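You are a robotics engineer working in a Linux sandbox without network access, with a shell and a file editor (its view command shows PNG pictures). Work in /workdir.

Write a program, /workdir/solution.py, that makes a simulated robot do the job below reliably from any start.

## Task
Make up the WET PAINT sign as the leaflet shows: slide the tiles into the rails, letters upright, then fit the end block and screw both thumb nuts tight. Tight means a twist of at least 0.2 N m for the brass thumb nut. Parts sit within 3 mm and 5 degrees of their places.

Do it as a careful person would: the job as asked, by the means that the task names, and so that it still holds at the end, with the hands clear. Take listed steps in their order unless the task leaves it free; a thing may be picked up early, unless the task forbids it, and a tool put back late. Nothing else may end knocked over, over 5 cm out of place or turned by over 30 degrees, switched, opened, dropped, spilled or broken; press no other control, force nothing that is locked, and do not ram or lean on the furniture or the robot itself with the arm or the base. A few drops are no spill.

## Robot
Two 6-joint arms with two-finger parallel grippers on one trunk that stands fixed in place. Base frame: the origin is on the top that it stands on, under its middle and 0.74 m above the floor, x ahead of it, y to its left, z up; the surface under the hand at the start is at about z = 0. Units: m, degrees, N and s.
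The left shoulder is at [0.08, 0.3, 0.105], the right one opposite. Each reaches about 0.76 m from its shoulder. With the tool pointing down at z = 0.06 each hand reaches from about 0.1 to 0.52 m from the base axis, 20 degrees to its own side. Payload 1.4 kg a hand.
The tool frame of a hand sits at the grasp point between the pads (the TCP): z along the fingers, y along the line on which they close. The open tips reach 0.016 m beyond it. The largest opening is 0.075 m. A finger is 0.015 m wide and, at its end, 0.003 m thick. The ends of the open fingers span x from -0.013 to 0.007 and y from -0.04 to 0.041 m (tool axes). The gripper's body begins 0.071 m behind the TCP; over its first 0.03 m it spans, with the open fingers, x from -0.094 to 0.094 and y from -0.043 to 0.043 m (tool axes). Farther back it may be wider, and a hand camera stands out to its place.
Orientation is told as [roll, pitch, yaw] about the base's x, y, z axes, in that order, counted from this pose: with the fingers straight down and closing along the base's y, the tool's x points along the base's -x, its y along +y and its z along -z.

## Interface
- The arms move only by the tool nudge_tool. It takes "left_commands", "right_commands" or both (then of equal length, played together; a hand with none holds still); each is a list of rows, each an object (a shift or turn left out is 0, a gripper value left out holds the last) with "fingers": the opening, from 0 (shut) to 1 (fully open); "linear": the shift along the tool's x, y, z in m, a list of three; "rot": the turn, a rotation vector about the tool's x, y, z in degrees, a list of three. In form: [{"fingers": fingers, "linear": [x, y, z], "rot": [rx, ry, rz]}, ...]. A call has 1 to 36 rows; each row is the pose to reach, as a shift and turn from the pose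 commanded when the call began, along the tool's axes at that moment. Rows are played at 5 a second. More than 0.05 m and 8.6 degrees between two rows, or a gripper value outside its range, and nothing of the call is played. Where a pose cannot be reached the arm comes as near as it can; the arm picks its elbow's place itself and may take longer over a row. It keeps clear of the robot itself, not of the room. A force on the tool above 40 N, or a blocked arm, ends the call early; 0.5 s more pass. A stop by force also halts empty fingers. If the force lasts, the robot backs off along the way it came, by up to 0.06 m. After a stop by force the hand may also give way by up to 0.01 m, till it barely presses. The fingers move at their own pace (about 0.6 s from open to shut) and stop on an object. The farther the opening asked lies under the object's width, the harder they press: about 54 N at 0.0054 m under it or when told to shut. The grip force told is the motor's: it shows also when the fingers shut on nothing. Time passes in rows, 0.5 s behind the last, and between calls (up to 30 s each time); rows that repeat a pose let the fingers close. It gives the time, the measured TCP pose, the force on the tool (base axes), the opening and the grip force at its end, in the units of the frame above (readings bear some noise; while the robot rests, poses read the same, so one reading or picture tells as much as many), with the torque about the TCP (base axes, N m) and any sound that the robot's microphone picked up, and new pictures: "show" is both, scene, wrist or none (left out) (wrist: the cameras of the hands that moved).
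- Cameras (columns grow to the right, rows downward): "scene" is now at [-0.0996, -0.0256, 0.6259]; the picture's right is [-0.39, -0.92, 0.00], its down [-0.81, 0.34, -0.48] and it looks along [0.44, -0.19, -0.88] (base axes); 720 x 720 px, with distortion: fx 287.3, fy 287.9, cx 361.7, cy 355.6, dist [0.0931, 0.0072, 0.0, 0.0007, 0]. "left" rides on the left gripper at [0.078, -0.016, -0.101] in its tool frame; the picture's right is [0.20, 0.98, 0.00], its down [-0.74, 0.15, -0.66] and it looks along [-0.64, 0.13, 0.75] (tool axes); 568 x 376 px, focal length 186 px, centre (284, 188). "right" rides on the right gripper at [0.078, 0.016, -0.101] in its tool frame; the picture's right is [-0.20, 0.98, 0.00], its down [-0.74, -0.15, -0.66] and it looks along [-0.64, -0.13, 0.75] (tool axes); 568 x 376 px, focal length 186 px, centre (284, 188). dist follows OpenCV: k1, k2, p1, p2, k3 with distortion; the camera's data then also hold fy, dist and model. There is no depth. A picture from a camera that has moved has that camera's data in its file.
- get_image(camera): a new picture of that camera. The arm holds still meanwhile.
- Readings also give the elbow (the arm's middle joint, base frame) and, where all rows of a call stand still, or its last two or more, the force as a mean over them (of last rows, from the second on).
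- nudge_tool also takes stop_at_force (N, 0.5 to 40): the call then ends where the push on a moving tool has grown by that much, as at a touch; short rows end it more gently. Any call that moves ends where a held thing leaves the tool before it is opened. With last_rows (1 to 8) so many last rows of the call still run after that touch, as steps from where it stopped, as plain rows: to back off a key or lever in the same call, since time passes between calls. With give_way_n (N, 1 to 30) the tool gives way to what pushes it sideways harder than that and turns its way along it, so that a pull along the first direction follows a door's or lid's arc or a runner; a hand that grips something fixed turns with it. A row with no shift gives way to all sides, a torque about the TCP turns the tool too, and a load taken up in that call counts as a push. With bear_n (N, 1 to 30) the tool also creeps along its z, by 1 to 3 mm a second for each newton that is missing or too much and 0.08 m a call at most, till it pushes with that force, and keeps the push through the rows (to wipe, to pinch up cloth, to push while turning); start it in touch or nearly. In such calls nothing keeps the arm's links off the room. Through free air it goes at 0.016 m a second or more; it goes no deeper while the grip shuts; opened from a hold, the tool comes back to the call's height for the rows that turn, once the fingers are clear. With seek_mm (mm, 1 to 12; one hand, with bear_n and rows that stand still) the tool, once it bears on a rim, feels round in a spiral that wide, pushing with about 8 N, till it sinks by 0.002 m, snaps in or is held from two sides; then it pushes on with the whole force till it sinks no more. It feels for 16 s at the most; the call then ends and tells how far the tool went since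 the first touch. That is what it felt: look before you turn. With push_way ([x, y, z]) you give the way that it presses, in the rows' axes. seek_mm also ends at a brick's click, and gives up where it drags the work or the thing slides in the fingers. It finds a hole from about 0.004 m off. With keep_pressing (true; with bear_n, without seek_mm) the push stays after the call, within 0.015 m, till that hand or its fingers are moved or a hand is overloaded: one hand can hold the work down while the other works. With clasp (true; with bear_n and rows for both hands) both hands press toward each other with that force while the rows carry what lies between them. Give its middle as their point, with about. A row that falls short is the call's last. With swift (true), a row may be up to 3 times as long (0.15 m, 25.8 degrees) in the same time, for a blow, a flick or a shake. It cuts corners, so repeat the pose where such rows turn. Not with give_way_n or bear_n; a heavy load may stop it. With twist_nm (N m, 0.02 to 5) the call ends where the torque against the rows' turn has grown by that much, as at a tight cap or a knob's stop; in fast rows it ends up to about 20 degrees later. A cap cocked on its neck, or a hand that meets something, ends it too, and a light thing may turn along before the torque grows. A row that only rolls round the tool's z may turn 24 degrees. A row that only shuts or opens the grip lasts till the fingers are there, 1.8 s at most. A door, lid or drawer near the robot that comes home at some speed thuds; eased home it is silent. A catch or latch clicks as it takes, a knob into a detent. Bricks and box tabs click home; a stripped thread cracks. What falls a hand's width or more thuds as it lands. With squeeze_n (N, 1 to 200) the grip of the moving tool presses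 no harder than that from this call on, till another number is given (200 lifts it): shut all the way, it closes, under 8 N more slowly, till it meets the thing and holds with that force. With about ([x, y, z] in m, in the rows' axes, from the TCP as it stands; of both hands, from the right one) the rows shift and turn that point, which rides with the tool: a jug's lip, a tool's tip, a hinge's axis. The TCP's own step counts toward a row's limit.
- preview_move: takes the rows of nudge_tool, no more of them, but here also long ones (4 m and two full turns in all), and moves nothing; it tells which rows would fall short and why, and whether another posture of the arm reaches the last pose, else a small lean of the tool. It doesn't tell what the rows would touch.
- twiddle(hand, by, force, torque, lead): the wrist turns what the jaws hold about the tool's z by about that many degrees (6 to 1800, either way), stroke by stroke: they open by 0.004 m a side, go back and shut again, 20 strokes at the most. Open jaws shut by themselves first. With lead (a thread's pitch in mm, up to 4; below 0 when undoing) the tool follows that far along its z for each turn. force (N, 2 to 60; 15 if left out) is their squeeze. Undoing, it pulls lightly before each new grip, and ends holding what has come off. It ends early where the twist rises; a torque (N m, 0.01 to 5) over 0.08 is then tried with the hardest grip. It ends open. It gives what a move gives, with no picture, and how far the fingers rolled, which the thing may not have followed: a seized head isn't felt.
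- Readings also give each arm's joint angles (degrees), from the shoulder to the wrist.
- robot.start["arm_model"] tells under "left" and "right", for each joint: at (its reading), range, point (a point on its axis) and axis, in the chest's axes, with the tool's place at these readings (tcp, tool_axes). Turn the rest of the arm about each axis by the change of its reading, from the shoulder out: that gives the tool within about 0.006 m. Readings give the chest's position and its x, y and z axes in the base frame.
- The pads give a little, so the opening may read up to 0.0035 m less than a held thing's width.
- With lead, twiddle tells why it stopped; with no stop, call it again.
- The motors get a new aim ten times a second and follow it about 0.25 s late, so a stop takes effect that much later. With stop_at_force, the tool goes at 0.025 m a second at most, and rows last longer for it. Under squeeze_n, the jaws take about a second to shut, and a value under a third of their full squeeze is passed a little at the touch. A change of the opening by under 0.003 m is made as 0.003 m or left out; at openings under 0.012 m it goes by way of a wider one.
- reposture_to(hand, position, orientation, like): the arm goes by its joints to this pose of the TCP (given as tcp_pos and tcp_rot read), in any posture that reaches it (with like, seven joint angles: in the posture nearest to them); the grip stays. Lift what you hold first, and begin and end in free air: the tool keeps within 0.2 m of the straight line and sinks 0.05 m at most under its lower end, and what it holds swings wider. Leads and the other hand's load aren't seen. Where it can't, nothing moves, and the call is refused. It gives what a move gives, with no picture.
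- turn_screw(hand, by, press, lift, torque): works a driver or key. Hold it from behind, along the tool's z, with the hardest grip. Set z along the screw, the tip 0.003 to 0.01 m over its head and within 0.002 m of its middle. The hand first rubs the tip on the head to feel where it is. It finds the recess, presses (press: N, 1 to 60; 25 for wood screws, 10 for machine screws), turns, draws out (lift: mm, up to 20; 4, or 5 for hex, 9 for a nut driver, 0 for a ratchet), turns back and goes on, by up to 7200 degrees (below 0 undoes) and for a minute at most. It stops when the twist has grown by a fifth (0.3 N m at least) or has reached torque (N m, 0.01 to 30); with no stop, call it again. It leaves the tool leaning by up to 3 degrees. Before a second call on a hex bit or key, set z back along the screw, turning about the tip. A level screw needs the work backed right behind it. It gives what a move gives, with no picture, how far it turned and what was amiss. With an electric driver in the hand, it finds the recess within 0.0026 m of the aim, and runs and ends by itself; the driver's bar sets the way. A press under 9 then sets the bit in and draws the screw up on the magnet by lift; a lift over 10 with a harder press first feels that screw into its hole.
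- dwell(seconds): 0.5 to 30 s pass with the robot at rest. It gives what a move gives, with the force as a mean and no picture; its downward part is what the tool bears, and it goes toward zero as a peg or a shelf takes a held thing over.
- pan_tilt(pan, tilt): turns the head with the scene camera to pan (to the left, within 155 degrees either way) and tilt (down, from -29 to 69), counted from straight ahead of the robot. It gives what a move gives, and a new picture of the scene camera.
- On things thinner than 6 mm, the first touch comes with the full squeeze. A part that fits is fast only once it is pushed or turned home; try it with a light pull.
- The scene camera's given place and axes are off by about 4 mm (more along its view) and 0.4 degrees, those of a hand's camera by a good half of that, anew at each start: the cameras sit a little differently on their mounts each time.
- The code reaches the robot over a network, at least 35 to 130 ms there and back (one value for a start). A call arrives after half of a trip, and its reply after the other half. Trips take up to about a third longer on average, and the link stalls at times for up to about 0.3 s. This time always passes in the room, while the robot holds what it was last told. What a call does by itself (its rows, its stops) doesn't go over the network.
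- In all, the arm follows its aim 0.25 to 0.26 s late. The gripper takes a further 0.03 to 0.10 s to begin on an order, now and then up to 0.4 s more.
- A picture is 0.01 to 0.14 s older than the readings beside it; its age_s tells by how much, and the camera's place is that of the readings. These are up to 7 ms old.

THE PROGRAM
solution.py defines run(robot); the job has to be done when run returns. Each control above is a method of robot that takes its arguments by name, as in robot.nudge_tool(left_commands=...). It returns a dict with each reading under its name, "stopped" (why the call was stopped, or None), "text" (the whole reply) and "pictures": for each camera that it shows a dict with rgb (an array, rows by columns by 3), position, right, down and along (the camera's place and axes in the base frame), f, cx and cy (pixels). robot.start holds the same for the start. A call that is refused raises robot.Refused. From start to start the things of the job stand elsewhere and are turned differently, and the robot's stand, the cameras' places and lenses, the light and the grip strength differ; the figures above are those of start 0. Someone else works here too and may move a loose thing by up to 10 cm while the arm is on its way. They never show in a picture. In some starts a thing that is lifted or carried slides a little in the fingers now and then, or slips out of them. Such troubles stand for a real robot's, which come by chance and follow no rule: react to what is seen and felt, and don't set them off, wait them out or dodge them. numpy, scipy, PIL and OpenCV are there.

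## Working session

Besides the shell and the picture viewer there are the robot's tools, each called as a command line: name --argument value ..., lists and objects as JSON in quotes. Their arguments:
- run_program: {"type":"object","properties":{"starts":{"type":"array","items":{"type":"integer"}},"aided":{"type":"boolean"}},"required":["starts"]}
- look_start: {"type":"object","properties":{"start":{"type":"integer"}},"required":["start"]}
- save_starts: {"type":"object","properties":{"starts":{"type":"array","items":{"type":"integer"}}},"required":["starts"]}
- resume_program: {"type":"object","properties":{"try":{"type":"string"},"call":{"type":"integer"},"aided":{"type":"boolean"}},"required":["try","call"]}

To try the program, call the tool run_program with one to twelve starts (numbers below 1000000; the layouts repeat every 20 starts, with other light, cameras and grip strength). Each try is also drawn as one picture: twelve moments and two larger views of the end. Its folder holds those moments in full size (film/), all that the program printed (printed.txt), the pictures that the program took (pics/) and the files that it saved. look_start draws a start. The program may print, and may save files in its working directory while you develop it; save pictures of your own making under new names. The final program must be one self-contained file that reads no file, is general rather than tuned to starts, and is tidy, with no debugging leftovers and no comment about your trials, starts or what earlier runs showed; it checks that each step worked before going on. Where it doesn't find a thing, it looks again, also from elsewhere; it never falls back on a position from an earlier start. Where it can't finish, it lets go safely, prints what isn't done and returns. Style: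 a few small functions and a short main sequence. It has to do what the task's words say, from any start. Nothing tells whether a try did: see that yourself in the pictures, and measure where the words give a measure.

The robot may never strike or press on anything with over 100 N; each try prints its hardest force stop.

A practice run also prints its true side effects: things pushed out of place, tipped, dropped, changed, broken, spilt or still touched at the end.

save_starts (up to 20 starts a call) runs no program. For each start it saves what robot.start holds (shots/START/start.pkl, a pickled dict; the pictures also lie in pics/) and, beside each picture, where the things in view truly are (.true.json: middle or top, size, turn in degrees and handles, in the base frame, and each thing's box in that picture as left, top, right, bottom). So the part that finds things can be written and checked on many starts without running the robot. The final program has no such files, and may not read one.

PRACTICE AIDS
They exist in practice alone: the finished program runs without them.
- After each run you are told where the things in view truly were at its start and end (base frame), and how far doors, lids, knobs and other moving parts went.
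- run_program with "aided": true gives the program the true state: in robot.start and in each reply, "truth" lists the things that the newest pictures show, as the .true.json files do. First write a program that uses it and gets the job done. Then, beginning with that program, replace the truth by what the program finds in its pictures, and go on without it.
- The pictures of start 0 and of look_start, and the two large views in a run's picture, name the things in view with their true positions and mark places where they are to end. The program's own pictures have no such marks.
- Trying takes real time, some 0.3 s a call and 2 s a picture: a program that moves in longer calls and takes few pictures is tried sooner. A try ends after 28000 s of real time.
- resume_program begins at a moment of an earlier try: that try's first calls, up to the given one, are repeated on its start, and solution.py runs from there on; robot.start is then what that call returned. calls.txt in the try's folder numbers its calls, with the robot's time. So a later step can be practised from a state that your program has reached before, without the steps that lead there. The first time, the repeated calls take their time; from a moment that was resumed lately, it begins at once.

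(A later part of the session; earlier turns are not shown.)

```bash
cd /workdir && cat src/e_arm.py && cat src/z_debug.py && cat tmp/c.py
```

```text
# ---------------------------------------------------------------- the arms

DOWN = np.diag([-1.0, 1, -1, 1])
JOINTS = [0, 1, 3, 4, 5, 6]
FULL_OPENING, FINGER_TIP, CARRY_HEIGHT = 75 * MM, 16 * MM, 70 * MM
SHOULDER_OUT, UPPER_ARM, FOREARM, WRIST_LINK, FOREARM_SET = 0.02, 0.264, 0.2523, 0.0741, np.radians(13.74)
POSTS = np.array([(0.1, 0.3), (0, 0), (0.1, -0.3)])
WRIST_IN_TOOL, LEAST_ELBOW = np.array([-0.044, 0, -0.1663, 1]), np.radians(29)


def hand_solids(tool_in_camera, opening):
    """What the gripper may hide from its own camera."""
    parts = [[(x, y, z) for x in (-40, 22) for y in (-48, 48) for z in (-69, -170)]]
    for side in (-1, 1):
        rings = (((-7, 9.5), (-1, 3), 18), ((-15, 10), (-1, 5), 9), ((-64, 14), (-1, 27), -70))
        parts.append([(x, side * (opening / 2 / MM + y), z) for xs, ys, z in rings for x in xs for y in ys])
    return [(hull_planes(apply(tool_in_camera, np.array(part) * MM)), HAND, HAND) for part in parts]


class Linkage:
    """The geometry of one arm, and the errors of its readings as its camera has measured them.

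    The errors are the offsets of the six joints, a twist of the arm's foot and a twist of its flange.
    rest is what they leave unexplained at the place of the last picture.
    """

    def __init__(self, start, hand):
        model, chest = start["arm_model"][hand], np.array(start["chest position"])
        self.hand, self.inward = hand, 1 if hand == "right" else -1
        self.zero, self.limits = np.radians(model["at"])[JOINTS], np.radians(model["range"])[JOINTS]
        self.limits[2, 0] = LEAST_ELBOW
        self.points, self.axes = np.array(model["point"])[JOINTS] + chest, np.array(model["axis"])[JOINTS]
        self.axes /= norm(self.axes, axis=1, keepdims=True)
        self.tool = frame(np.array(model["tcp"]) + chest)
        self.tool[:3, :3] = rotation(model["tool_axes"])
        self.base = self.points[0, :2]
        self.forget()

    def forget(self):
        """Drops what has been measured; returns the covariance of the errors, which are least in the arm's middle."""
        self.errors, self.rest, self.rest_at = np.zeros(18), np.zeros(6), np.zeros(3)
        mix = np.eye(18)
        mix[6:9] -= self.slopes(self.posture(self.around(0, 0.31, 0.1)), np.eye(4))[:3]
        mix[6:9, 6:9] = np.eye(3)
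        offsets = np.radians([0.8, 1.2, 1.2, 4, 2, 2])
        return mix @ independent(offsets, spread(4, 4, 1, 0.4), spread(1.5, 1.5, 0.6, 0.6)) @ mix.T

    def correct(self, change):
        self.errors = self.errors + change

    def forward(self, joints):
        """Tool pose and Jacobian at these joint angles."""
        T, points, axes = np.eye(4), np.zeros((6, 3)), np.zeros((6, 3))
        for k, R in enumerate(Rotation.from_rotvec(self.axes * (joints - self.zero)[:, None]).as_matrix()):
            points[k], axes[k] = apply(T, self.points[k]), T[:3, :3] @ self.axes[k]
            T[:3, 3], T[:3, :3] = points[k] - T[:3, :3] @ R @ self.points[k], T[:3, :3] @ R
        T = T @ self.tool
        return T, np.vstack([np.cross(axes, T[:3, 3] - points).T, axes.T])

    def posture(self, T):
        """Rough joint angles for any array of tool poses; the elbow stays straight where they are too far."""
        x, y, z = np.moveaxis(T[..., :3, :] @ WRIST_IN_TOOL - (*self.base, self.points[1, 2]), -1, 0)
        swing = np.arctan2(y, x)
        cos, sin = np.cos(swing)[..., None], np.sin(swing)[..., None]
        ahead, aside = cos * T[..., 0, :3] + sin * T[..., 1, :3], cos * T[..., 1, :3] - sin * T[..., 0, :3]
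        dip = np.arctan2(-T[..., 2, 2], ahead[..., 2])
        out, up = np.hypot(x, y) - SHOULDER_OUT - WRIST_LINK * np.cos(dip), z + WRIST_LINK * np.sin(dip)
        stretch = (out ** 2 + up ** 2 - UPPER_ARM ** 2 - FOREARM ** 2) / (2 * UPPER_ARM * FOREARM)
        bend = np.arccos(np.clip(stretch, -1, 1))
        upper = np.arctan2(up, out) + np.arctan2(FOREARM * np.sin(bend), UPPER_ARM + FOREARM * np.cos(bend))
        tip, roll = np.arcsin(aside[..., 2]), np.arctan2(aside[..., 0], aside[..., 1])
        return np.stack([self.inward * swing, np.pi / 2 - upper, bend + FOREARM_SET, dip + upper - bend - FOREARM_SET,
                         np.pi / 2 - self.inward * tip, self.inward * roll], -1)

    def inverse(self, T):
        """Exact joint angles for one tool pose."""
        joints = self.posture(T)
        for _ in range(4):
            there, J = self.forward(joints)
            joints = joints + np.linalg.solve(J.T @ J + 1e-6 * np.eye(6), J.T @ twist_between(there, T))
            joints[2] = max(joints[2], FOREARM_SET + 0.1)
        return joints

    def ends(self, errors):
        """The errors of foot and flange as poses."""
        foot = frame((*self.base, 0))
        return nudged(foot, errors[6:12]) @ inv(foot), nudged(np.eye(4), errors[12:])

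    def modelled(self, joints, errors):
        foot, flange = self.ends(errors)
        return foot @ self.forward(joints + errors[:6])[0] @ flange

    def slopes(self, joints, mount):
        """How the errors twist something that rides on the tool."""
        T, *others = (self.modelled(joints, self.errors + step) @ mount for step in 1e-6 * np.eye(19, 18, -1))
        return np.array([twist_between(T, other) for other in others]).T / 1e-6

    def rest_near(self, T):
        return self.rest * np.exp(-(norm(T[:3, 3] - self.rest_at) / 0.2) ** 2)

    def truly(self, joints):
        """The true pose of the tool where the motors read these angles."""
        T = self.modelled(joints, self.errors)
        return nudged(T, self.rest_near(T))

    def solve(self, T):
        """The angles that the motors read where the tool truly is at T."""
        foot, flange = self.ends(self.errors)
        return self.inverse(inv(foot) @ nudged(T, -self.rest_near(T)) @ inv(flange)) - self.errors[:6]

    def angles(self, T):
        """The same, roughly, for any array of true poses."""
        foot, flange = self.ends(self.errors)
        return self.posture(inv(foot) @ T @ inv(flange)) - self.errors[:6]

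    def room(self, T):
        """Degrees left to the nearest end of a joint at these true poses."""
        joints = self.angles(T)
        return np.degrees(np.minimum(joints - self.limits[:, 0], self.limits[:, 1] - joints).min(-1))

    def strain(self, T):
        """How hard true poses are for the arm: 0 in easy reach, infinite out of it."""
        room, near_mast = self.room(T), np.maximum(np.degrees(self.angles(T)[..., 0]) - 60, 0)
        near_foot = np.maximum(0.18 - norm(T[..., :2, 3] - self.base, axis=-1), 0)
        cost = (np.maximum(14 - room, 0) / 4) ** 2 + (near_mast / 10) ** 2 + (near_foot / 0.04) ** 2
        return np.where(room > 2.5, cost, np.inf)

    def leaned(self, T):
        """T, or T leaned about the finger tips as far as the arm's reach asks."""
        swing = self.inward * self.posture(T)[0]
        for lean in np.radians(np.arange(0, 50, 2)):
            turned = nudged(T, lean * np.array([0, 0, 0, np.sin(swing), -np.cos(swing), 0]))
            turned[:3, 3] += FINGER_TIP * (T[:3, 2] - turned[:3, 2])
            if self.room(turned) > 2:
                return turned
        return T

    def around(self, swing, radius, height, roll=0):
        """An upright tool pose, with the wrist at this radius from the arm's base, swung toward the mast."""
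        wrist = frame((*self.base, height), self.inward * swing) @ frame((radius, 0, 0), roll) @ DOWN
        return self.leaned(wrist @ frame((-WRIST_IN_TOOL[0], 0, 0)))

    def gate(self, T):
        """A pose near T from which the hand can swing and roll clear of the mast and of its own shoulder."""
        swing, radius = np.degrees(self.posture(T)[0]), norm((T @ WRIST_IN_TOOL)[:2] - self.base)
        now, clear = (frame((*self.base, 0), self.inward * angle) for angle in (swing, min(swing, 55)))
        return self.leaned(clear @ frame((max(0.25 - radius, 0), 0, 0)) @ inv(now) @ T)


class Arm(Linkage):
    """One arm, moved in true poses. held is the part in its hand, grip the tool's pose in that part's frame."""

    def __init__(self, robot, hand):
        super().__init__(robot.start, hand)
        self.robot, self.parked, self.barred = robot, False, False
        self.held = self.grip = self.came_from = None
        self.take(robot.start)
        self.aim, self.lens, self.lens_support = self.read, np.eye(4), 0

    def take(self, reply):
        """Notes a reply's readings."""
        roll, pitch, yaw = reply[self.hand + "_tcp_rot"]
        self.readings = reply[self.hand + "_joint angles"]
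        self.read = frame(reply[self.hand + "_tcp_pos"], yaw, pitch, roll) @ DOWN
        self.opening, self.twist = reply[self.hand + "_grip_width"], reply[self.hand + "_wrist_torque"][2]
        self.joints = self.inverse(self.read)
        self.carry()

    def carry(self):
        self.pose = self.truly(self.joints)
        if self.held:
            self.held.pose = self.pose @ inv(self.grip)

    def seen_at(self, tool):
        """Notes the true pose of the tool that a picture has shown."""
        self.rest, self.rest_at = twist_between(self.modelled(self.joints, self.errors), tool), tool[:3, 3]
        self.carry()

    def commands(self, aims, opening=None):
        """The rows that lead through these poses; their turn counts on past half a revolution."""
        rows, last = [], np.zeros(3)
        fingers = {} if opening is None else {"fingers": float(min(opening / FULL_OPENING, 1))}
        for aim in aims:
            shift, turn = np.split(twist_between(np.eye(4), inv(self.aim) @ aim), 2)
            last = min(turn, turn * (1 - 2 * np.pi / max(norm(turn), 1e-9)), key=lambda way: norm(way - last))
            rows.append({"linear": shift.tolist(), "rot": np.degrees(last).tolist(), **fingers})
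        return {self.hand + "_commands": rows}

    def play(self, aims, opening=None, **options):
        """Commands a list of poses, as read. Tells whether a twist stopped them; any other stop is Trouble."""
        for first in range(0, len(aims), 36):
            part = aims[first:first + 36]
            reply = self.robot.nudge_tool(**self.commands(part, opening), **options)
            self.take(reply)
            self.barred = "out of reach" in reply["text"]
            self.aim = self.read if reply["stopped"] or self.barred else part[-1]
            if self.held and self.opening < self.held.shape.size[0] - 6 * MM:
                self.held = None
                raise Trouble(f"a part slipped out of the {self.hand} hand")
            if reply["stopped"] and "twist_nm" in options and "torque grew" in reply["stopped"]:
                return True
            if reply["stopped"]:
                raise Trouble(reply["stopped"])
        return False

    def resync(self):
        """Commands the aim once more as a pose in the base frame, since stops shift the pose that rows count from."""
        turns = Rotation.from_matrix((self.aim @ DOWN)[:3, :3]).as_euler("xyz", degrees=True)
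        with contextlib.suppress(self.robot.Refused):
            self.take(self.robot.reposture_to(hand=self.hand, position=self.aim[:3, 3].tolist(),
                                              orientation=turns.tolist(), like=self.readings))

    def follow(self, goals, step=30 * MM, turn=5.5, **options):
        """Goes through true poses, the joints turning evenly between them and the height changing evenly too."""
        aims, last = [], self.joints
        for goal in goals:
            joints = self.solve(goal)
            way = np.array([self.forward(q)[0] for q in np.linspace(last, joints, 7)])
            steps = np.reshape([twist_between(a, b) for a, b in zip(way, way[1:])], (6, 2, 3))
            count = int(6 * (norm(steps, axis=2) / (step, np.radians(turn))).max()) + 1
            for share in np.arange(1, count + 1) / count:
                aims.append(self.forward(last + (joints - last) * share)[0])
                aims[-1][2, 3] = way[0, 2, 3] + (way[-1, 2, 3] - way[0, 2, 3]) * share
            last = joints
        return self.play(aims, **options)

    def line(self, goal, step=10 * MM, **options):
        """Moves the tool straight to a true pose."""
        twist = twist_between(self.pose, goal)
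        count = int(norm(twist[:3]) / step) + 1
        return self.follow([nudged(self.pose, twist * k / count) for k in range(1, count + 1)], **options)

    def rise(self, height):
        """Lifts the hand; where the robot bars that, next to the arm's own foot, it first slides outward."""
        outward = self.read[:2, 3] - self.base
        if norm(outward) < 0.16 and self.short_rows([self.leaned(raised(self.pose, height))]):
            self.line(frame((*outward / norm(outward) * 25 * MM, 4 * MM)) @ self.pose)
        self.line(self.leaned(raised(self.pose, height)))
        self.resync()

    def settle(self, goal, within, tries=8):
        """Creeps to a true pose against the joints' friction and sag; returns the twist that is left."""
        for _ in range(tries):
            if (abs(twist_between(self.pose, goal)) <= within).all():
                break
            short = twist_between(self.read, self.forward(self.solve(goal))[0])
            lead = twist_between(self.read, self.aim) + 0.9 * short
            self.play([nudged(self.read, np.clip(lead, -spread(7, 6, 2.5, 2.5), spread(7, 16, 2.5, 2.5)))])
        return twist_between(self.pose, goal)

    def arrive(self, goal, within, tries=8, step=10 * MM):
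        """Goes straight to a true pose that nothing should bar, and settles there."""
        self.line(goal, step)
        self.settle(goal, within, tries)
        short = self.settle(goal, spread(3, 2.5, 4, 4), 4)
        if norm(short[:2]) > 5 * MM or short[2] < -3 * MM:
            raise Trouble(f"the {self.hand} hand does not get to its place")

    def fingers(self, opening):
        self.play([self.aim], opening)

    def travel(self, goal, **options):
        """Goes over everything on the table to a true pose."""
        start = self.around(0, 0.25, 0.16) if self.parked else self.pose
        start, end = (self.leaned(raised(T, max(CARRY_HEIGHT - T[2, 3], 0))) for T in (start, goal))
        way = [self.around(-100, 0.25, 0.16)] if self.parked else []
        near = abs(self.posture(start) - self.posture(end)).max() < np.radians(20)
        way += [start] + ([] if near else [self.gate(T) for T in (start, end)]) + [end, goal]
        self.parked = False
        self.follow(way, **options)

    def park(self):
        """Swings out to the side, clear of the other arm and of the scene camera's view."""
        if not self.parked:
            start = self.leaned(raised(self.pose, max(CARRY_HEIGHT - self.pose[2, 3], 0)))
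            swing = min(np.degrees(self.joints[0]), 55)
            self.follow([start, self.gate(start), self.around(swing, 0.25, 0.16),
                         self.around(-100, 0.25, 0.16), self.around(-100, 0.31, 0.16)])
            self.fingers(FULL_OPENING)
            self.resync()
            self.parked = True

    def short_rows(self, poses):
        """The numbers of those true poses, taken in turn, that the robot says it would not reach."""
        text = self.robot.preview_move(**self.commands([self.forward(self.solve(T))[0] for T in poses]))["text"]
        return [int(row) for row in re.findall(r"\d+", text.split("(")[0])]

    def can(self, poses, opening, margin):
        """Whether the robot itself is out of the way at these true poses, even this much nearer to its posts."""
        if abs(self.opening - opening) > 5 * MM:
            self.fingers(opening)
        swings = np.linspace(min(np.degrees(self.joints[0]), 55), min(np.degrees(self.posture(poses[0])[0]), 55), 4)
        way = [self.around(swing, 0.3, 0.1) for swing in swings] + [self.gate(poses[0])]
        tested = [frame((*margin * gap / norm(gap), 0)) @ T
                  for T in poses for gap in sorted(POSTS - T[:2, 3], key=norm)[:2]]
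        return all(row <= len(way) for row in self.short_rows(way + tested))

    def find_lens(self, view):
        """Measures from the open fingers how the camera sits against its given place; the clearest picture counts."""
        given, fingers = view.pose, [Thing("fingers", self.read)]
        fit(view, fingers, fingers, independent(spread(2.5, 3, 0.25, 0.25), EXACT), (10, 6, 4, 3, 2, 2))
        support = view.support(fingers, fingers)
        if support > self.lens_support:
            self.lens, self.lens_support = inv(given) @ view.pose, support
        view.pose = given

    def view(self):
        """A new picture from the hand's camera, placed where the camera is believed to be."""
        view = View(self.robot.get_image(camera=self.hand)["pictures"][self.hand])
        if self.opening > FULL_OPENING - 0.3 * MM:
            self.find_lens(view)
        view.mount, self.rest = inv(self.read) @ view.pose @ self.lens, np.zeros(6)
        self.carry()
        view.pose, view.solids = self.pose @ view.mount, hand_solids(inv(view.mount), self.opening)
        return view


# ---------------------------------------------------------------- learning from the hand cameras

LEAST_SUPPORT = dict.fromkeys(SHAPES, 0.55) | {"board": 0.42, "block": 0.4, "back": 0.4, "blank": 0.3, "nut": 0.45}
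JITTER, DRIFT = spread(1.2, 1, 0.25, 0.25), spread(0.3, 0.05, 0.03, 0.15)


def match_view(view, things, wanted, prior, effort):
    """Fits camera and things to a picture; returns whether the wanted thing (or any) shows, and the covariance."""
    expected = [mover.pose for mover in [view] + things]
    if effort or np.degrees(np.diag(prior)[3:6].max() ** 0.5) > 1:
        line_up(view, things, prior[:6, :6])
    if effort == 2 and wanted and wanted.kind in STOCK:
        score, pose = best_match(view, wanted.kind, wanted.pose[:3, 3], 35 * MM)
        wanted.pose = like(wanted.pose, pose, wanted.kind) if score > 0.55 else wanted.pose
    fit(view, things, things, prior, (8, 5, 3, 2), expected)
    unseen = [thing for thing in things if view.support([thing], things) < LEAST_SUPPORT[thing.kind]]
    cov = fit(view, things, things, prior, (2,), expected, unseen)
    return (wanted not in unseen if wanted else view.support(things, things) > 0.55), cov


class Belief:
    """A Kalman filter over the errors of both arms and the poses of the things."""

    def __init__(self, arms):
        self.arms, self.cov = arms, block_diag(*[arm.forget() for arm in arms])
        for arm in arms:
            arm.carry()
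        self.drop_things()

    def drop_things(self):
        self.rows = {arm: np.arange(18) + 18 * k for k, arm in enumerate(self.arms)}
        self.cov = self.cov[:36, :36]

    def expect(self, arm, view, things, jitter):
        """How the twists of camera and things hang on the filter's state, and their covariance."""
        for thing in things:
            if thing not in self.rows:
                self.rows[thing], self.cov = np.arange(6) + len(self.cov), np.pad(self.cov, (0, 6))
            self.cov[self.rows[thing], self.rows[thing]] += thing.doubt ** 2
            thing.doubt = DRIFT
        picks = np.eye(len(self.cov))
        camera = arm.slopes(arm.joints, view.mount) @ picks[self.rows[arm]]
        A = np.vstack([camera] + [picks[self.rows[thing]] for thing in things])
        return A, A @ self.cov @ A.T + independent(jitter, np.zeros(6 * len(things)))

    def update(self, A, prior, twists, cov):
        gain = self.cov @ A.T @ inv(prior)
        change = gain @ twists
        self.cov = self.cov - gain @ (prior - cov) @ gain.T
        self.cov = (self.cov + self.cov.T) / 2 + np.diag((0.1 * change) ** 2)
        for owner, rows in self.rows.items():
            owner.correct(change[rows])

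    def measure(self, arm, view, things, wanted, effort):
        """Learns from a picture if it shows the wanted thing (or any, with none); effort widens the search."""
        if wanted and effort:
            wanted.doubt = spread(8, 3, 6, 4) if effort == 2 and wanted.kind in STOCK else level(4 * effort, 2 * effort)
        A, prior = self.expect(arm, view, things, JITTER * (1 + 2 * effort))
        movers = [view] + things
        expected = [mover.pose for mover in movers]
        good, cov = match_view(view, things, wanted, prior, effort)
        tool = view.pose @ inv(view.mount)
        twists = np.concatenate([twist_between(T, mover.pose) for mover, T in zip(movers, expected)])
        for mover, T in zip(movers, expected):
            mover.pose = T
        if good:
            self.update(A, prior, twists, cov)
            view.pose = tool @ view.mount
            arm.seen_at(tool)
        return good


# ---- development only
import pickle, traceback, time as _time
np.set_printoptions(precision=1,suppress=True,linewidth=220)
_N=[0]; _T=[0,None]; _CALLS=[]
def fmt(t): return np.r_[t[:3]*1000,np.degrees(t[3:])]
def overlay(view,things,scenery,sc=2):
    im=cv2.resize(view.rgb[:,:,::-1].astype(np.uint8),None,fx=sc,fy=sc,interpolation=cv2.INTER_CUBIC)
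    for t in things:
        idx,tg,n,st,_=view.edges(t,scenery,2); px=view.project(apply(t.pose,t.shape.points[idx])); off=((tg-px)*n).sum(1)
        for p,o,s in zip(px,off,st):
            x,y=((p+.5)*sc-.5).round().astype(int); im[y:y+2,x:x+2]=(0,255,0) if abs(o)<1.2 and s>.15 else (255,0,255)
    return im
class _Robot:
    def __init__(s,r): s._r=r; s.start=r.start; s.Refused=r.Refused; s.calls=0
    def __getattr__(s,name):
        def call(**k):
            r=getattr(s._r,name)(**k); s.calls+=1; _T[0]=r.get('time',_T[0]); _T[1]=r.get('truth',_T[1]); _T[2:]=[s.calls]
            if name=='nudge_tool' and (r['stopped'] and 'torque grew' not in r['stopped'] or 'out of reach' in r['text']): print('   !! call',s.calls,[l.replace('approached as far as the arm can','').replace('the arm would meet ','')[:200] for l in r['text'].split('\n') if 'stopped' in l or 'out of reach' in l])
            if name=='nudge_tool':
                odd=[l[:200] for l in r['text'].split('\n') if not re.match(r'(time|left.|right.|chest|head pan|$)',l) and 'stopped' not in l and 'out of reach' not in l]
                if odd: print('   !! odd',s.calls,odd)
                _CALLS.append((s.calls,k,r['text']))
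            if 'twist_nm' in k: print('   stroke twist',r['left_wrist_torque' if 'left_commands' in k else 'right_wrist_torque'][2])
            snd=[l for l in r['text'].split('\n') if 'sound' in l or 'heard' in l or 'thud' in l or 'crack' in l]
            if snd: print('   !! sound',s.calls,snd)
            return r
        return call
_view=Arm.view
def _v(self):
    self.last_view=_view(self); return self.last_view
Arm.view=_v
_look=Hands.look
def _l(self,arm,wanted=None):
    p0=arm.pose; g0=arm.grip; _N[0]+=1; ok='FAIL'
    try:
        r=_look(self,arm,wanted); ok=''; return r
    finally:
        v=arm.last_view; near=[t for t in self.bench.things if t is not arm.held]
        sup=[(t,v.support([t],near)) for t in near]
        im=overlay(v,near,near); h=''
        if arm.held:
            v.solids=v.solids[:3]; h=' held %s %.2f'%(fmt(twist_between(inv(g0),inv(arm.grip))),v.support([arm.held],near+[arm.held]) or 0)
            im2=overlay(v,[arm.held],near+[arm.held]); m=(im2[...,1]==255)&(im2[...,0]==0)|(im2[...,1]==0)&(im2[...,0]==255); im[m]=im2[m]
        print(' L%d c%d %s %s%s'%(_N[0],_T[2],arm.hand[0],ok,fmt(twist_between(p0,arm.pose))),' '.join('%s%s:%.2f'%('>'*(t is wanted),t.kind,s) for t,s in sup if (t is wanted or 0<s<.55 and t.kind!='tray'))+h+''.join(' @%s'%np.array(self.bench.place_of(t)) for t in [arm.held]+self.bench.loose+self.bench.fitted[-1:] if t and (t.kind in('nut','block') or t is wanted) and abs(self.bench.place_of(t)[0]-120)<45 and abs(self.bench.place_of(t)[1])<80))
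        cv2.imwrite('o%03d.jpg'%_N[0],im,[1,80])
Hands.look=_l
_pm=plan_move
def plan_move(arms,things,part,places,chance):
    c=_T[2]; arm,grip,op,goal=_pm(arms,things,part,places,chance)
    print(' plan',part.kind,(part.pose[:3,3]*1000).round(),arm.hand,'turn %.0f lean %.0f op %.0f'%(yaw_of(grip@DOWN),tilt_of(grip@DOWN),op*1000),goal if np.ndim(goal)==0 else 'relay %s %.0f'%((goal[:2,3]*1000).round(),yaw_of(goal)),'calls',_T[2]-c)
    return arm,grip,op,goal
_ps=Hands.persist
def _p(self,name,step,*a):
    print('==',name,'t=%.0f call %s'%(_T[0],_T[2:]))
    r=_ps(self,name,step,*a)
    return r
Hands.persist=_p
_sv=Bench.survey
def _s(self,view):
    _N[0]+=1
    try: _sv(self,view)
    finally:
        print(' S%d'%_N[0],' '.join('%s%s:%.2f'%(t.kind,(t.pose[:3,3]*1000).round().astype(int).tolist() if t.kind in('board','nut','block') or t.doubt[2]>MM else '',view.support([t],self.things) or 0) for t in self.things))
        cv2.imwrite('o%03d.jpg'%_N[0],overlay(view,self.things,self.things)[240:1000],[1,85])
Bench.survey=_s
_pst=SignMaker.plan_strokes
def _pp(self,y):
    arm,grip,arc=_pst(self,y); print(' strokes',arm.hand,'lean %.0f'%tilt_of(grip@DOWN),arc[[0,-1]]); return arm,grip,arc
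SignMaker.plan_strokes=_pp
_wr=SignMaker.wring
def _w(self,arm,e):
    m=_wr(self,arm,e); print('  wring %.2f/%.2f'%(m,e-AMPLY_TIGHT)); return m
SignMaker.wring=_w
_st=Arm.settle
def _se(self,goal,within,tries=8):
    c=_T[2]; m=_st(self,goal,within,tries)
    if (abs(m)>within).any(): print('   settle left',fmt(m),_T[2]-c)
    return m
Arm.settle=_se
_cal=Hands.calibrate
def _c(self):
    _cal(self)
    for a in self.arms: print(' cal',a.hand,np.degrees(a.errors[:6]),fmt(a.errors[6:12]),'lens',fmt(twist_between(np.eye(4),a.lens)),'%.2f'%a.lens_support)
Hands.calibrate=_c
_ms=Belief.measure
def _m(self,arm,view,things,wanted,effort):
    if effort: print('   effort',effort)
    return _ms(self,arm,view,things,wanted,effort)
Belief.measure=_m
_run=run
def run(robot):
    with open('out.txt','w') as f, contextlib.redirect_stdout(f):
        t0=_time.time(); _T[2:]=[0]
        try: _run(_Robot(robot))
        except Exception: traceback.print_exc(file=f)
        pickle.dump(_CALLS,open('calls.pkl','wb'))
        print('END t=%.0f calls %d real %.0f'%(_T[0],_T[2],_time.time()-t0))
def assume(m,rows=0,block=False,nuts=()):
    b=m.bench; parts=[Thing(l,b.seat(home_x(i),y,DECK)) for w,y in ROWS[:rows] for i,l in enumerate(w)]
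    if block: parts+=[Thing('block',b.seat(STUD_X,0,DECK))]
    parts+=[Thing('nut',b.seat(STUD_X,y,DECK+BLOCK_HEIGHT)) for y in nuts]; b.fix(parts)
def verbose(robot):
    can=Arm.can
    def c(self,poses,op,mg):
        pm=robot._r.preview_move; txt=[]
        class P:
            def preview_move(s,**k): r=pm(**k); txt.append(r['text']); return r
        old=self.robot; self.robot=P(); ok=can(self,poses,op,mg); self.robot=old
        print(self.hand[0],ok,np.degrees(self.angles(poses[-1])).round().astype(int),(poses[-1][:3,3]*1000).round().astype(int),re.sub(r'(, \d+)+(, \d+)',r'..\2',txt[0])[27:150].replace('\n','|')); return ok
    Arm.can=c
import sys,pickle,glob,re,numpy as np
run=glob.glob(f'/workdir/runs/{sys.argv[1]}*')[0]; a,b=int(sys.argv[2]),int(sys.argv[3])
for n,k,t in pickle.load(open(run+'/calls.pkl','rb')):
    if a<=n<=b:
        h='left' if 'left_commands' in k else 'right'; rows=k[h+'_commands']
        g=lambda key:re.search(h+'.'+key+r': (.*)',t).group(1)
        print(n,h[0],len(rows),(np.array(rows[-1]['linear'])*1000).round(1),np.round(rows[-1]['rot'],1),rows[-1].get('fingers',''),'pos',(np.array(eval(g('tcp_pos')))*1000).round(1),g('tcp_rot'),'F',g('contact_force'),'T',g('wrist_torque'),g('grip_width'))
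```

```bash
cd /workdir && python3 tmp/c.py 039_start153 668 775 | cut -c1-190
```

```text
668 r 36 [ 0.6  7.9 -0.2] [   0.7    1.2 -192.5]  pos [ 433.9 -227.7   43.9] [3.3, -0.4, 105.4] F [0.2, 0.3, -0.3] T [-0.01, -0.02, -0.03] 0.0418
669 r 1 [-0.7  0.1  0.2] [-0.   0.  -5.5]  pos [ 434.1 -226.1   43.8] [3.2, -0.4, 110.7] F [4.3, 0.3, 1.0] T [0.08, 0.05, 0.02] 0.0418
671 r 1 [ 0.  -0.4 -0. ] [0.1 0.  0. ]  pos [ 434.  -226.    43.7] [3.2, -0.4, 110.7] F [0.2, -0.2, -1.0] T [-0.01, 0.0, -0.02] 0.0418
672 r 1 [-0.1 -0.7 -1.8] [ 0.4 -0.  -0.4]  pos [ 434.8 -226.6   44.9] [2.7, -0.5, 111.2] F [6.6, 2.2, 0.1] T [-0.06, 0.07, -0.07] 0.0418
673 r 1 [ 0. -0.  0.] [ 0. -0. -0.] 0.0 pos [ 434.8 -226.1   45.1] [2.6, -0.4, 111.4] F [2.4, 0.5, -0.7] T [-0.13, 0.17, -0.04] 0.0253
674 r 36 [-1.1  8.4  2.4] [ -0.6  -0.6 198.3]  pos [ 428.6 -227.5   43.8] [-2.2, -0.1, -86.5] F [-0.1, 1.4, -0.2] T [-0.1, -0.15, 0.05] 0.0251
675 r 1 [0. 0. 0.] [0. 0. 0.] 0.56 pos [ 426.9 -227.5   43.5] [-2.3, -0.2, -86.6] F [1.3, 0.5, -0.9] T [-0.02, -0.02, 0.01] 0.0421
676 r 36 [ 0.6  7.9 -0.2] [   0.7    1.2 -192.5]  pos [ 433.7 -227.    43.7] [3.3, -0.4, 105.3] F [-6.9, -2.6, -1.6] T [0.03, -0.12, -0.07] 0.0421
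677 r 1 [-0.7  0.1  0.2] [-0.   0.  -5.5]  pos [ 433.  -226.1   43.1] [3.2, -0.6, 111.1] F [2.8, 0.7, 0.8] T [-0.03, 0.08, -0.03] 0.0421
679 r 1 [-0.3  0.3 -0. ] [-0.  -0.1  0. ]  pos [ 432.9 -226.3   43. ] [3.3, -0.6, 111.0] F [2.0, 0.3, -0.6] T [0.0, 0.03, -0.01] 0.0421
680 r 1 [-0.2 -1.5 -2. ] [ 0.4  0.1 -0.1]  pos [ 435.5 -226.6   45. ] [2.6, -0.5, 111.0] F [5.2, 1.8, 1.2] T [0.03, 0.1, -0.05] 0.0421
681 r 1 [ 0. -0.  0.] [ 0.  0. -0.] 0.0 pos [ 434.8 -225.7   44.8] [2.8, -0.5, 110.9] F [-1.3, -0.9, -0.4] T [0.06, -0.1, 0.02] 0.0258
682 r 36 [-0.9  9.2  2.6] [ -0.7  -0.5 198.1]  pos [ 430.8 -229.7   45.8] [-1.1, 1.9, -23.5] F [-3.5, -0.3, 0.7] T [0.02, -0.1, -0.06] 0.0258
683 r 4 [ 0. -0.  0.] [-0.1  0.1  3. ]  pos [ 430.9 -229.9   45.8] [-1.1, 1.9, -24.1] F [0.6, -0.4, -0.1] T [0.09, -0.17, 0.24] 0.0258
684 r 4 [ 0. -0. -0.] [-0.1  0.1  3. ]  pos [ 430.9 -229.8   45.7] [-1.2, 1.9, -26.4] F [0.6, -0.1, -0.2] T [0.13, -0.23, 0.23] 0.0258
685 r 4 [ 0.  0. -0.] [-0.1  0.1  3. ]  pos [ 430.8 -229.7   45.7] [-1.3, 1.9, -29.1] F [1.3, 0.4, 1.2] T [0.1, -0.22, 0.26] 0.0258
686 r 4 [ 0. -0. -0.] [-0.1  0.1  3. ]  pos [ 430.3 -229.4   45.6] [-1.2, 1.9, -32.4] F [-0.4, -0.5, 0.3] T [0.04, -0.15, 0.31] 0.0258
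687 r 4 [0. 0. 0.] [-0.1  0.1  3. ]  pos [ 430.5 -229.4   45.4] [-1.2, 2.1, -36.1] F [2.1, -0.4, 0.3] T [-0.16, 0.02, 0.22] 0.0257
688 r 4 [ 0. -0.  0.] [-0.1  0.1  3. ]  pos [ 430.2 -229.2   45.5] [-1.1, 1.9, -39.4] F [2.7, 1.7, 0.1] T [-0.13, 0.04, 0.17] 0.0256
689 r 1 [-0. -0.  0.] [-0.  0.  0.] 0.56 pos [ 430.6 -228.7   45.5] [-1.2, 1.9, -40.4] F [1.1, 0.1, -0.2] T [-0.02, 0.01, 0.06] 0.0416
690 r 28 [0.1 5.6 1. ] [   0.6    1.5 -152.5]  pos [ 433.5 -226.3   43.3] [3.3, -0.5, 111.1] F [2.8, 0.4, 0.8] T [0.03, 0.03, -0.01] 0.0416
692 r 1 [ 0.1 -0.1  0.1] [-0.   0.  -0.1]  pos [ 433.4 -226.3   43.3] [3.3, -0.6, 111.0] F [1.2, -0.3, 0.2] T [0.02, 0.01, 0.0] 0.0416
693 r 1 [-0.3 -1.2 -1.2] [ 0.4  0.1 -0.1]  pos [ 434.2 -226.5   44.1] [3.1, -0.6, 111.3] F [-0.4, 0.3, -1.0] T [-0.05, 0.01, 0.02] 0.0416
694 r 1 [ 0.  0. -0.] [ 0. -0.  0.] 0.0 pos [ 434.6 -226.1   44.2] [2.9, -0.6, 111.5] F [0.7, -0.1, 0.0] T [0.02, -0.03, -0.02] 0.0256
695 r 36 [-0.8  8.9  1.8] [ -0.7  -0.5 198.1]  pos [ 435.1 -226.7   44.4] [2.9, -0.6, 104.8] F [3.3, 2.7, 1.4] T [-0.14, 0.08, -0.1] 0.0251
696 r 4 [ 0. -0.  0.] [ 0.  -0.2  3. ]  pos [ 434.8 -226.8   44.3] [3.0, -0.5, 103.9] F [-1.4, -1.2, 0.3] T [-0.01, -0.01, 0.22] 0.0251
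697 r 4 [0. 0. 0.] [ 0.  -0.2  3. ]  pos [ 434.9 -226.8   44.4] [3.2, -0.4, 101.8] F [-2.8, -1.5, 0.4] T [-0.04, 0.1, 0.3] 0.0251
698 r 4 [ 0. -0.  0.] [ 0.  -0.2  3. ]  pos [ 435.1 -226.8   44.5] [3.1, -0.3, 99.2] F [-1.3, 0.0, 0.2] T [0.03, 0.08, 0.4] 0.0252
699 r 4 [ 0. -0.  0.] [ 0.  -0.2  3. ]  pos [ 435.1 -226.8   44.6] [3.2, -0.2, 96.2] F [-2.3, -0.4, -0.5] T [0.02, 0.03, 0.39] 0.0252
700 r 4 [0. 0. 0.] [ 0.  -0.2  3. ]  pos [ 435.1 -226.8   44.7] [3.2, -0.2, 93.6] F [-2.7, -0.8, -0.1] T [0.05, 0.12, 0.39] 0.0253
701 r 4 [0. 0. 0.] [ 0.  -0.2  3. ]  pos [ 435.2 -226.8   44.7] [3.0, -0.2, 91.1] F [-2.6, -0.3, 0.3] T [0.05, -0.04, 0.49] 0.0253
702 r 1 [0. 0. 0.] [ 0. -0. -0.] 0.56 pos [ 435.3 -226.6   45.3] [2.8, -0.1, 88.1] F [-0.2, -0.5, -0.4] T [-0.04, -0.01, 0.1] 0.0423
703 r 5 [-1.2  0.6 -0.1] [ -0.2   1.3 -24.3]  pos [ 434.5 -227.1   42.7] [3.3, -0.6, 111.2] F [7.1, 2.1, 1.1] T [-0.13, 0.03, -0.05] 0.0423
705 r 1 [-0.1 -0.2 -0.2] [ 0.  -0.1 -0. ]  pos [ 434.  -227.1   42.6] [3.3, -0.5, 111.2] F [1.5, 0.4, 0.2] T [-0.02, 0.01, -0.01] 0.0423
706 r 1 [-1.3 -1.1 -2. ] [ 0.5 -0.1  0. ]  pos [ 435.2 -224.6   44.6] [2.8, -0.4, 111.3] F [5.3, 0.4, 0.8] T [0.06, 0.1, 0.07] 0.0423
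707 r 1 [ 0. -0.  0.] [-0. -0.  0.] 0.0 pos [ 434.4 -225.3   44.5] [2.8, -0.5, 111.3] F [-1.7, -0.2, -0.6] T [0.05, -0.12, -0.02] 0.0258
708 r 36 [0.2 8.8 2.6] [ -0.4  -0.4 198. ]  pos [ 434.8 -225.9   44.4] [2.9, -0.6, 109.2] F [2.7, 1.4, 1.1] T [-0.08, -0.06, -0.15] 0.0258
709 r 4 [0. 0. 0.] [ 0.  -0.2  3. ]  pos [ 434.6 -226.    44.4] [2.9, -0.5, 108.6] F [0.0, 0.0, 0.0] T [0.01, -0.04, 0.23] 0.0258
710 r 4 [0. 0. 0.] [ 0.  -0.2  3. ]  pos [ 434.6 -225.9   44.4] [2.7, -0.5, 106.1] F [-1.4, -1.2, -0.3] T [0.02, 0.01, 0.28] 0.0258
711 r 4 [ 0. -0.  0.] [ 0.  -0.2  3. ]  pos [ 434.6 -225.7   44.5] [2.7, -0.5, 102.9] F [-0.7, -1.2, 0.3] T [0.04, -0.1, 0.2] 0.0256
712 r 4 [0. 0. 0.] [ 0.  -0.2  3. ]  pos [ 434.6 -225.6   44.6] [2.6, -0.5, 99.6] F [-1.7, 0.1, 1.2] T [-0.11, 0.12, 0.09] 0.0254
713 r 1 [ 0. -0.  0.] [-0. -0. -0.] 0.56 pos [ 434.5 -226.6   45.2] [2.6, -0.6, 98.6] F [-2.8, -0.9, -1.2] T [-0.01, -0.03, 0.06] 0.0424
714 r 4 [-0.6 -0.  -0.3] [ -0.    0.7 -14. ]  pos [ 433.7 -227.7   43.1] [3.5, -0.7, 111.7] F [4.5, 1.5, -0.6] T [0.0, -0.02, -0.07] 0.0424
716 r 1 [0.3 0.3 0. ] [-0.1  0.   0. ]  pos [ 433.7 -227.4   42.9] [3.5, -0.7, 111.7] F [1.3, 0.2, -0.2] T [-0.02, 0.0, -0.01] 0.0424
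717 r 1 [-1.2 -1.2 -1.7] [0.6 0.1 0.5]  pos [ 433.9 -226.    44.4] [2.8, -0.6, 111.7] F [1.5, 0.3, 0.2] T [0.01, 0.01, 0.0] 0.0424
718 r 1 [0. 0. 0.] [-0. -0.  0.] 0.0 pos [ 434.4 -225.8   44.1] [2.7, -0.5, 111.8] F [0.4, -1.7, 0.6] T [0.12, -0.15, 0.07] 0.0258
719 r 36 [0.2 8.9 2.3] [ -0.7  -0.2 197.5]  pos [ 434.8 -227.    44.3] [2.8, -0.3, 109.9] F [1.6, 1.4, 0.1] T [-0.05, -0.05, -0.19] 0.0258
720 r 4 [ 0. -0.  0.] [ 0.  -0.1  3. ]  pos [ 434.6 -227.3   44.2] [2.8, -0.4, 109.4] F [-1.5, -0.5, 0.4] T [0.04, -0.06, 0.25] 0.0258
721 r 4 [0. 0. 0.] [ 0.  -0.1  3. ]  pos [ 434.6 -227.6   44.4] [2.9, -0.3, 106.8] F [-1.5, -0.3, -0.3] T [-0.03, -0.04, 0.27] 0.0258
722 r 4 [0. 0. 0.] [ 0.  -0.1  3. ]  pos [ 434.6 -227.5   44.4] [2.7, -0.3, 103.8] F [-0.9, -0.6, 0.4] T [0.07, -0.21, 0.23] 0.0257
723 r 4 [0. 0. 0.] [ 0.  -0.1  3. ]  pos [ 434.6 -227.5   44.5] [2.7, -0.4, 99.8] F [-1.9, -1.3, -0.6] T [0.03, -0.25, 0.13] 0.0254
724 r 1 [ 0. -0.  0.] [-0. -0.  0.] 0.56 pos [ 434.6 -227.6   44.5] [2.7, -0.3, 99.7] F [-0.9, -0.7, 0.4] T [0.01, -0.01, 0.05] 0.0424
725 r 4 [-1.3  0.1 -0.4] [ -0.2   0.4 -13.2]  pos [ 434.8 -228.3   42.7] [3.1, -0.9, 111.4] F [6.5, 2.3, 1.5] T [-0.06, 0.07, -0.07] 0.0424
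727 r 1 [0.9 0.2 0.1] [0.  0.  0.2]  pos [ 433.1 -228.8   42.3] [3.4, -0.9, 111.5] F [-3.2, 0.1, -1.6] T [0.04, -0.05, -0.08] 0.0424
728 r 1 [-1.3 -2.  -2.2] [0.5 0.3 0.5]  pos [ 433.3 -226.9   43. ] [3.1, -0.7, 111.1] F [-0.8, -1.7, -2.3] T [0.03, -0.07, 0.06] 0.0424
729 r 1 [ 0.2 -1.2 -1.6] [0.2 0.2 0.1]  pos [ 436.6 -226.1   45.2] [2.5, -0.7, 111.1] F [0.0, 0.7, 0.0] T [0.02, -0.03, 0.03] 0.0424
730 r 1 [-0.2  1.7  0.5] [-0.3  0.2  0.1]  pos [ 435.7 -225.7   45.7] [2.5, -0.6, 111.1] F [1.4, 0.8, 0.3] T [-0.01, 0.01, 0.03] 0.0424
731 r 1 [-0.  0.  0.] [-0. -0.  0.] 0.0 pos [ 434.6 -225.9   45.7] [2.9, -0.2, 111.1] F [-0.4, -1.0, 0.3] T [0.04, -0.01, -0.01] 0.0258
732 r 36 [0.3 9.1 3.8] [ -1.6  -0.3 197.2]  pos [ 435.  -227.1   45.9] [2.9, -0.3, 109.3] F [4.0, 2.1, 1.2] T [-0.1, 0.0, -0.21] 0.0258
733 r 4 [ 0.  0. -0.] [ 0.  -0.2  3. ]  pos [ 434.7 -227.3   45.8] [3.0, -0.3, 108.7] F [-0.5, -0.3, 0.9] T [0.01, -0.13, 0.14] 0.0258
734 r 4 [0. 0. 0.] [ 0.  -0.2  3. ]  pos [ 434.7 -227.    45.8] [2.9, -0.2, 106.3] F [-2.0, -0.1, -0.3] T [0.02, 0.01, 0.26] 0.0258
735 r 4 [0. 0. 0.] [ 0.  -0.2  3. ]  pos [ 434.8 -227.2   46.1] [3.1, -0.2, 102.7] F [-0.4, 0.9, 0.5] T [-0.05, 0.1, 0.09] 0.0256
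736 r 1 [0. 0. 0.] [ 0. -0.  0.] 0.56 pos [ 434.2 -226.3   46. ] [3.0, -0.2, 101.9] F [-0.6, -0.1, 0.4] T [-0.01, 0.0, 0.07] 0.0416
737 r 5 [-0.5  0.1  1.2] [ -0.    0.3 -10.7]  pos [ 433.3 -227.2   43.2] [3.2, -0.7, 111.9] F [0.8, 0.1, 0.5] T [-0.02, 0.1, -0.01] 0.0416
739 r 1 [-0.3  0.   0.1] [ 0. -0. -0.]  pos [ 433.2 -227.9   43.1] [3.3, -0.7, 111.8] F [0.9, -0.4, -0.2] T [0.03, 0.0, -0.04] 0.0416
740 r 1 [-0.9 -1.6 -1.4] [0.4 0.1 0.7]  pos [ 433.6 -227.    43.8] [3.1, -0.7, 111.4] F [-0.9, -1.0, -0.9] T [-0.01, 0.01, 0.02] 0.0416
741 r 1 [-0.  0. -0.] [0. 0. 0.] 0.0 pos [ 434.4 -226.6   44.1] [2.9, -0.5, 111.3] F [1.1, -0.1, -1.4] T [0.0, -0.02, 0.09] 0.0258
742 r 36 [-0.1  9.3  2. ] [ -0.7  -0.4 197.2]  pos [ 434.8 -227.6   44.2] [3.0, -0.5, 109.9] F [1.6, 1.0, 1.4] T [-0.09, 0.02, -0.14] 0.0258
743 r 4 [ 0. -0.  0.] [ 0.  -0.2  3. ]  pos [ 434.5 -227.9   44.2] [3.1, -0.6, 109.2] F [-2.9, -0.2, 0.8] T [-0.01, -0.26, 0.26] 0.0258
744 r 4 [0. 0. 0.] [ 0.  -0.2  3. ]  pos [ 434.5 -227.7   44.3] [3.1, -0.5, 106.4] F [-1.9, -1.1, 0.3] T [0.01, -0.03, 0.2] 0.0258
745 r 4 [0. 0. 0.] [ 0.  -0.2  3. ]  pos [ 434.6 -227.3   44.5] [3.1, -0.5, 103.0] F [-1.3, -0.2, 1.2] T [-0.01, 0.01, 0.16] 0.0257
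746 r 4 [0. 0. 0.] [ 0.  -0.2  3. ]  pos [ 434.6 -227.2   44.6] [2.9, -0.5, 99.7] F [-1.3, 0.3, -0.9] T [-0.06, -0.1, 0.1] 0.0255
747 r 1 [0. 0. 0.] [0. 0. 0.] 0.56 pos [ 434.6 -227.5   44.5] [3.0, -0.5, 99.2] F [0.8, 0.1, -0.1] T [-0.03, -0.02, 0.0] 0.0425
748 r 4 [-1.3  0.1 -0.3] [  0.    0.6 -13.1]  pos [ 433.9 -227.6   43.4] [3.1, -0.8, 111.3] F [4.3, 1.7, 0.5] T [0.01, 0.06, -0.04] 0.0425
750 r 1 [-0.5  0.1 -0.1] [-0.   0.  -0.1]  pos [ 433.3 -226.4   43. ] [3.1, -0.8, 111.4] F [-3.1, -1.5, 0.8] T [-0.05, 0.09, -0.02] 0.0425
751 r 1 [-0.1 -0.9 -1.5] [0.2 0.2 0.3]  pos [ 434.  -226.    44.3] [3.0, -0.7, 111.4] F [-2.3, -0.8, -0.5] T [0.04, -0.02, 0.04] 0.0425
752 r 1 [ 0.  0. -0.] [ 0.  0. -0.] 0.0 pos [ 434.2 -225.9   44.2] [2.9, -0.7, 111.4] F [-1.0, -0.2, 0.1] T [0.02, -0.12, 0.02] 0.0258
753 r 36 [-0.9  8.5  2.1] [ -1.   -0.7 197.7]  pos [ 434.6 -226.8   44.3] [2.9, -0.7, 110.0] F [1.4, 1.1, 1.2] T [-0.09, 0.07, -0.1] 0.0258
754 r 4 [0. 0. 0.] [ 0.  -0.2  3. ]  pos [ 434.4 -226.9   44.3] [2.9, -0.7, 109.4] F [-0.8, -1.2, 0.5] T [0.03, -0.1, 0.27] 0.0258
755 r 4 [ 0. -0. -0.] [ 0.  -0.2  3. ]  pos [ 434.4 -227.1   44.4] [3.0, -0.6, 106.8] F [-0.8, -0.1, 0.7] T [0.01, 0.09, 0.27] 0.0258
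756 r 4 [0. 0. 0.] [ 0.  -0.2  3. ]  pos [ 434.4 -227.1   44.5] [3.0, -0.5, 103.8] F [-2.5, -1.0, 0.9] T [-0.02, 0.12, 0.22] 0.0257
757 r 4 [-0.  0.  0.] [ 0.  -0.2  3. ]  pos [ 434.6 -226.9   44.6] [2.8, -0.4, 100.1] F [0.8, 0.4, 0.5] T [-0.08, 0.12, 0.11] 0.0255
758 r 1 [-0. -0.  0.] [ 0. -0. -0.] 0.56 pos [ 434.1 -227.    44.6] [2.8, -0.4, 99.3] F [-0.2, 0.1, 0.5] T [0.0, -0.02, 0.06] 0.0415
759 r 4 [-0.9  0.2 -0.3] [ -0.1   0.8 -13. ]  pos [ 434.2 -226.6   43.5] [3.1, -0.6, 111.5] F [7.0, 1.3, -0.2] T [0.02, 0.09, -0.06] 0.0415
761 r 1 [-0.3 -0.2 -0.3] [ 0.1 -0.   0.1]  pos [ 432.9 -227.3   42.4] [3.3, -0.6, 111.4] F [-0.2, -1.0, -1.0] T [0.01, -0.01, -0.06] 0.0415
762 r 1 [-1.  -1.6 -2.3] [0.5 0.  0.4]  pos [ 434.7 -226.    44.9] [2.7, -0.5, 111.3] F [3.6, 0.6, -0.3] T [0.02, 0.07, 0.03] 0.0415
763 r 1 [0. 0. 0.] [-0. -0. -0.] 0.0 pos [ 434.3 -226.2   44.7] [2.8, -0.5, 111.3] F [1.5, -0.2, 0.5] T [0.01, 0.02, 0.03] 0.0258
764 r 36 [-0.   9.3  2.9] [ -0.5  -0.4 197.6]  pos [ 434.6 -226.3   45. ] [2.9, -0.4, 110.4] F [6.7, 1.1, 0.7] T [-0.01, 0.08, -0.08] 0.0258
765 r 4 [-0.  0.  0.] [ 0.  -0.2  3. ]  pos [ 434.5 -226.8   44.9] [3.1, -0.5, 109.8] F [-2.9, -1.0, 1.1] T [0.07, -0.21, 0.24] 0.0258
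766 r 4 [0. 0. 0.] [ 0.  -0.2  3. ]  pos [ 434.6 -226.4   45.1] [3.2, -0.3, 106.7] F [-0.1, -0.4, -1.1] T [0.01, 0.15, 0.24] 0.0258
767 r 4 [-0.  0.  0.] [ 0.  -0.2  3. ]  pos [ 434.5 -226.6   45.2] [3.2, -0.3, 104.0] F [-2.4, -0.5, -0.3] T [0.04, 0.11, 0.21] 0.0257
768 r 4 [ 0.  0. -0.] [ 0.  -0.2  3. ]  pos [ 434.6 -226.3   45.3] [3.1, -0.2, 100.0] F [-2.3, -0.2, 0.3] T [0.04, -0.25, 0.17] 0.0255
769 r 4 [-0. -0. -0.] [ 0.  -0.2  3. ]  pos [ 434.5 -225.4   45.4] [2.9, -0.1, 97.0] F [-2.6, -0.9, -0.7] T [0.03, -0.25, 0.1] 0.0253
770 r 1 [ 0. -0. -0.] [-0.  0.  0.] 0.56 pos [ 434.4 -225.5   45.4] [2.9, -0.1, 96.7] F [-1.4, -1.1, -0.5] T [-0.01, -0.04, 0.02] 0.0423
771 r 4 [-0.7  0.2  0.1] [ -0.    0.6 -15.6]  pos [ 433.7 -225.7   43.5] [3.3, -0.5, 111.1] F [7.9, 0.9, 0.9] T [0.07, 0.08, -0.08] 0.0423
772 r 1 [0. 0. 0.] [ 0.  0. -0.] 0.6706666666666666 pos [ 433.5 -225.8   42.7] [3.1, -0.6, 111.3] F [1.7, 0.7, -0.4] T [0.02, 0.01, 0.01] 0.0503
773 r 3 [ -0.2   2.3 -22.7] [-0.3 -0.1 -0.3]  pos [ 433.  -226.5   64.3] [3.4, -0.6, 111.5] F [1.1, 0.4, -1.4] T [0.05, -0.03, -0.05] 0.0503
775 r 36 [127.5 390.3 -74.3] [ -1.9  -4.6 180.7]  pos [ 120.6 -485.5  160.7] [0.0, 1.8, -69.5] F [0.7, 1.1, -0.8] T [-0.03, -0.01, -0.01] 0.0503
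```

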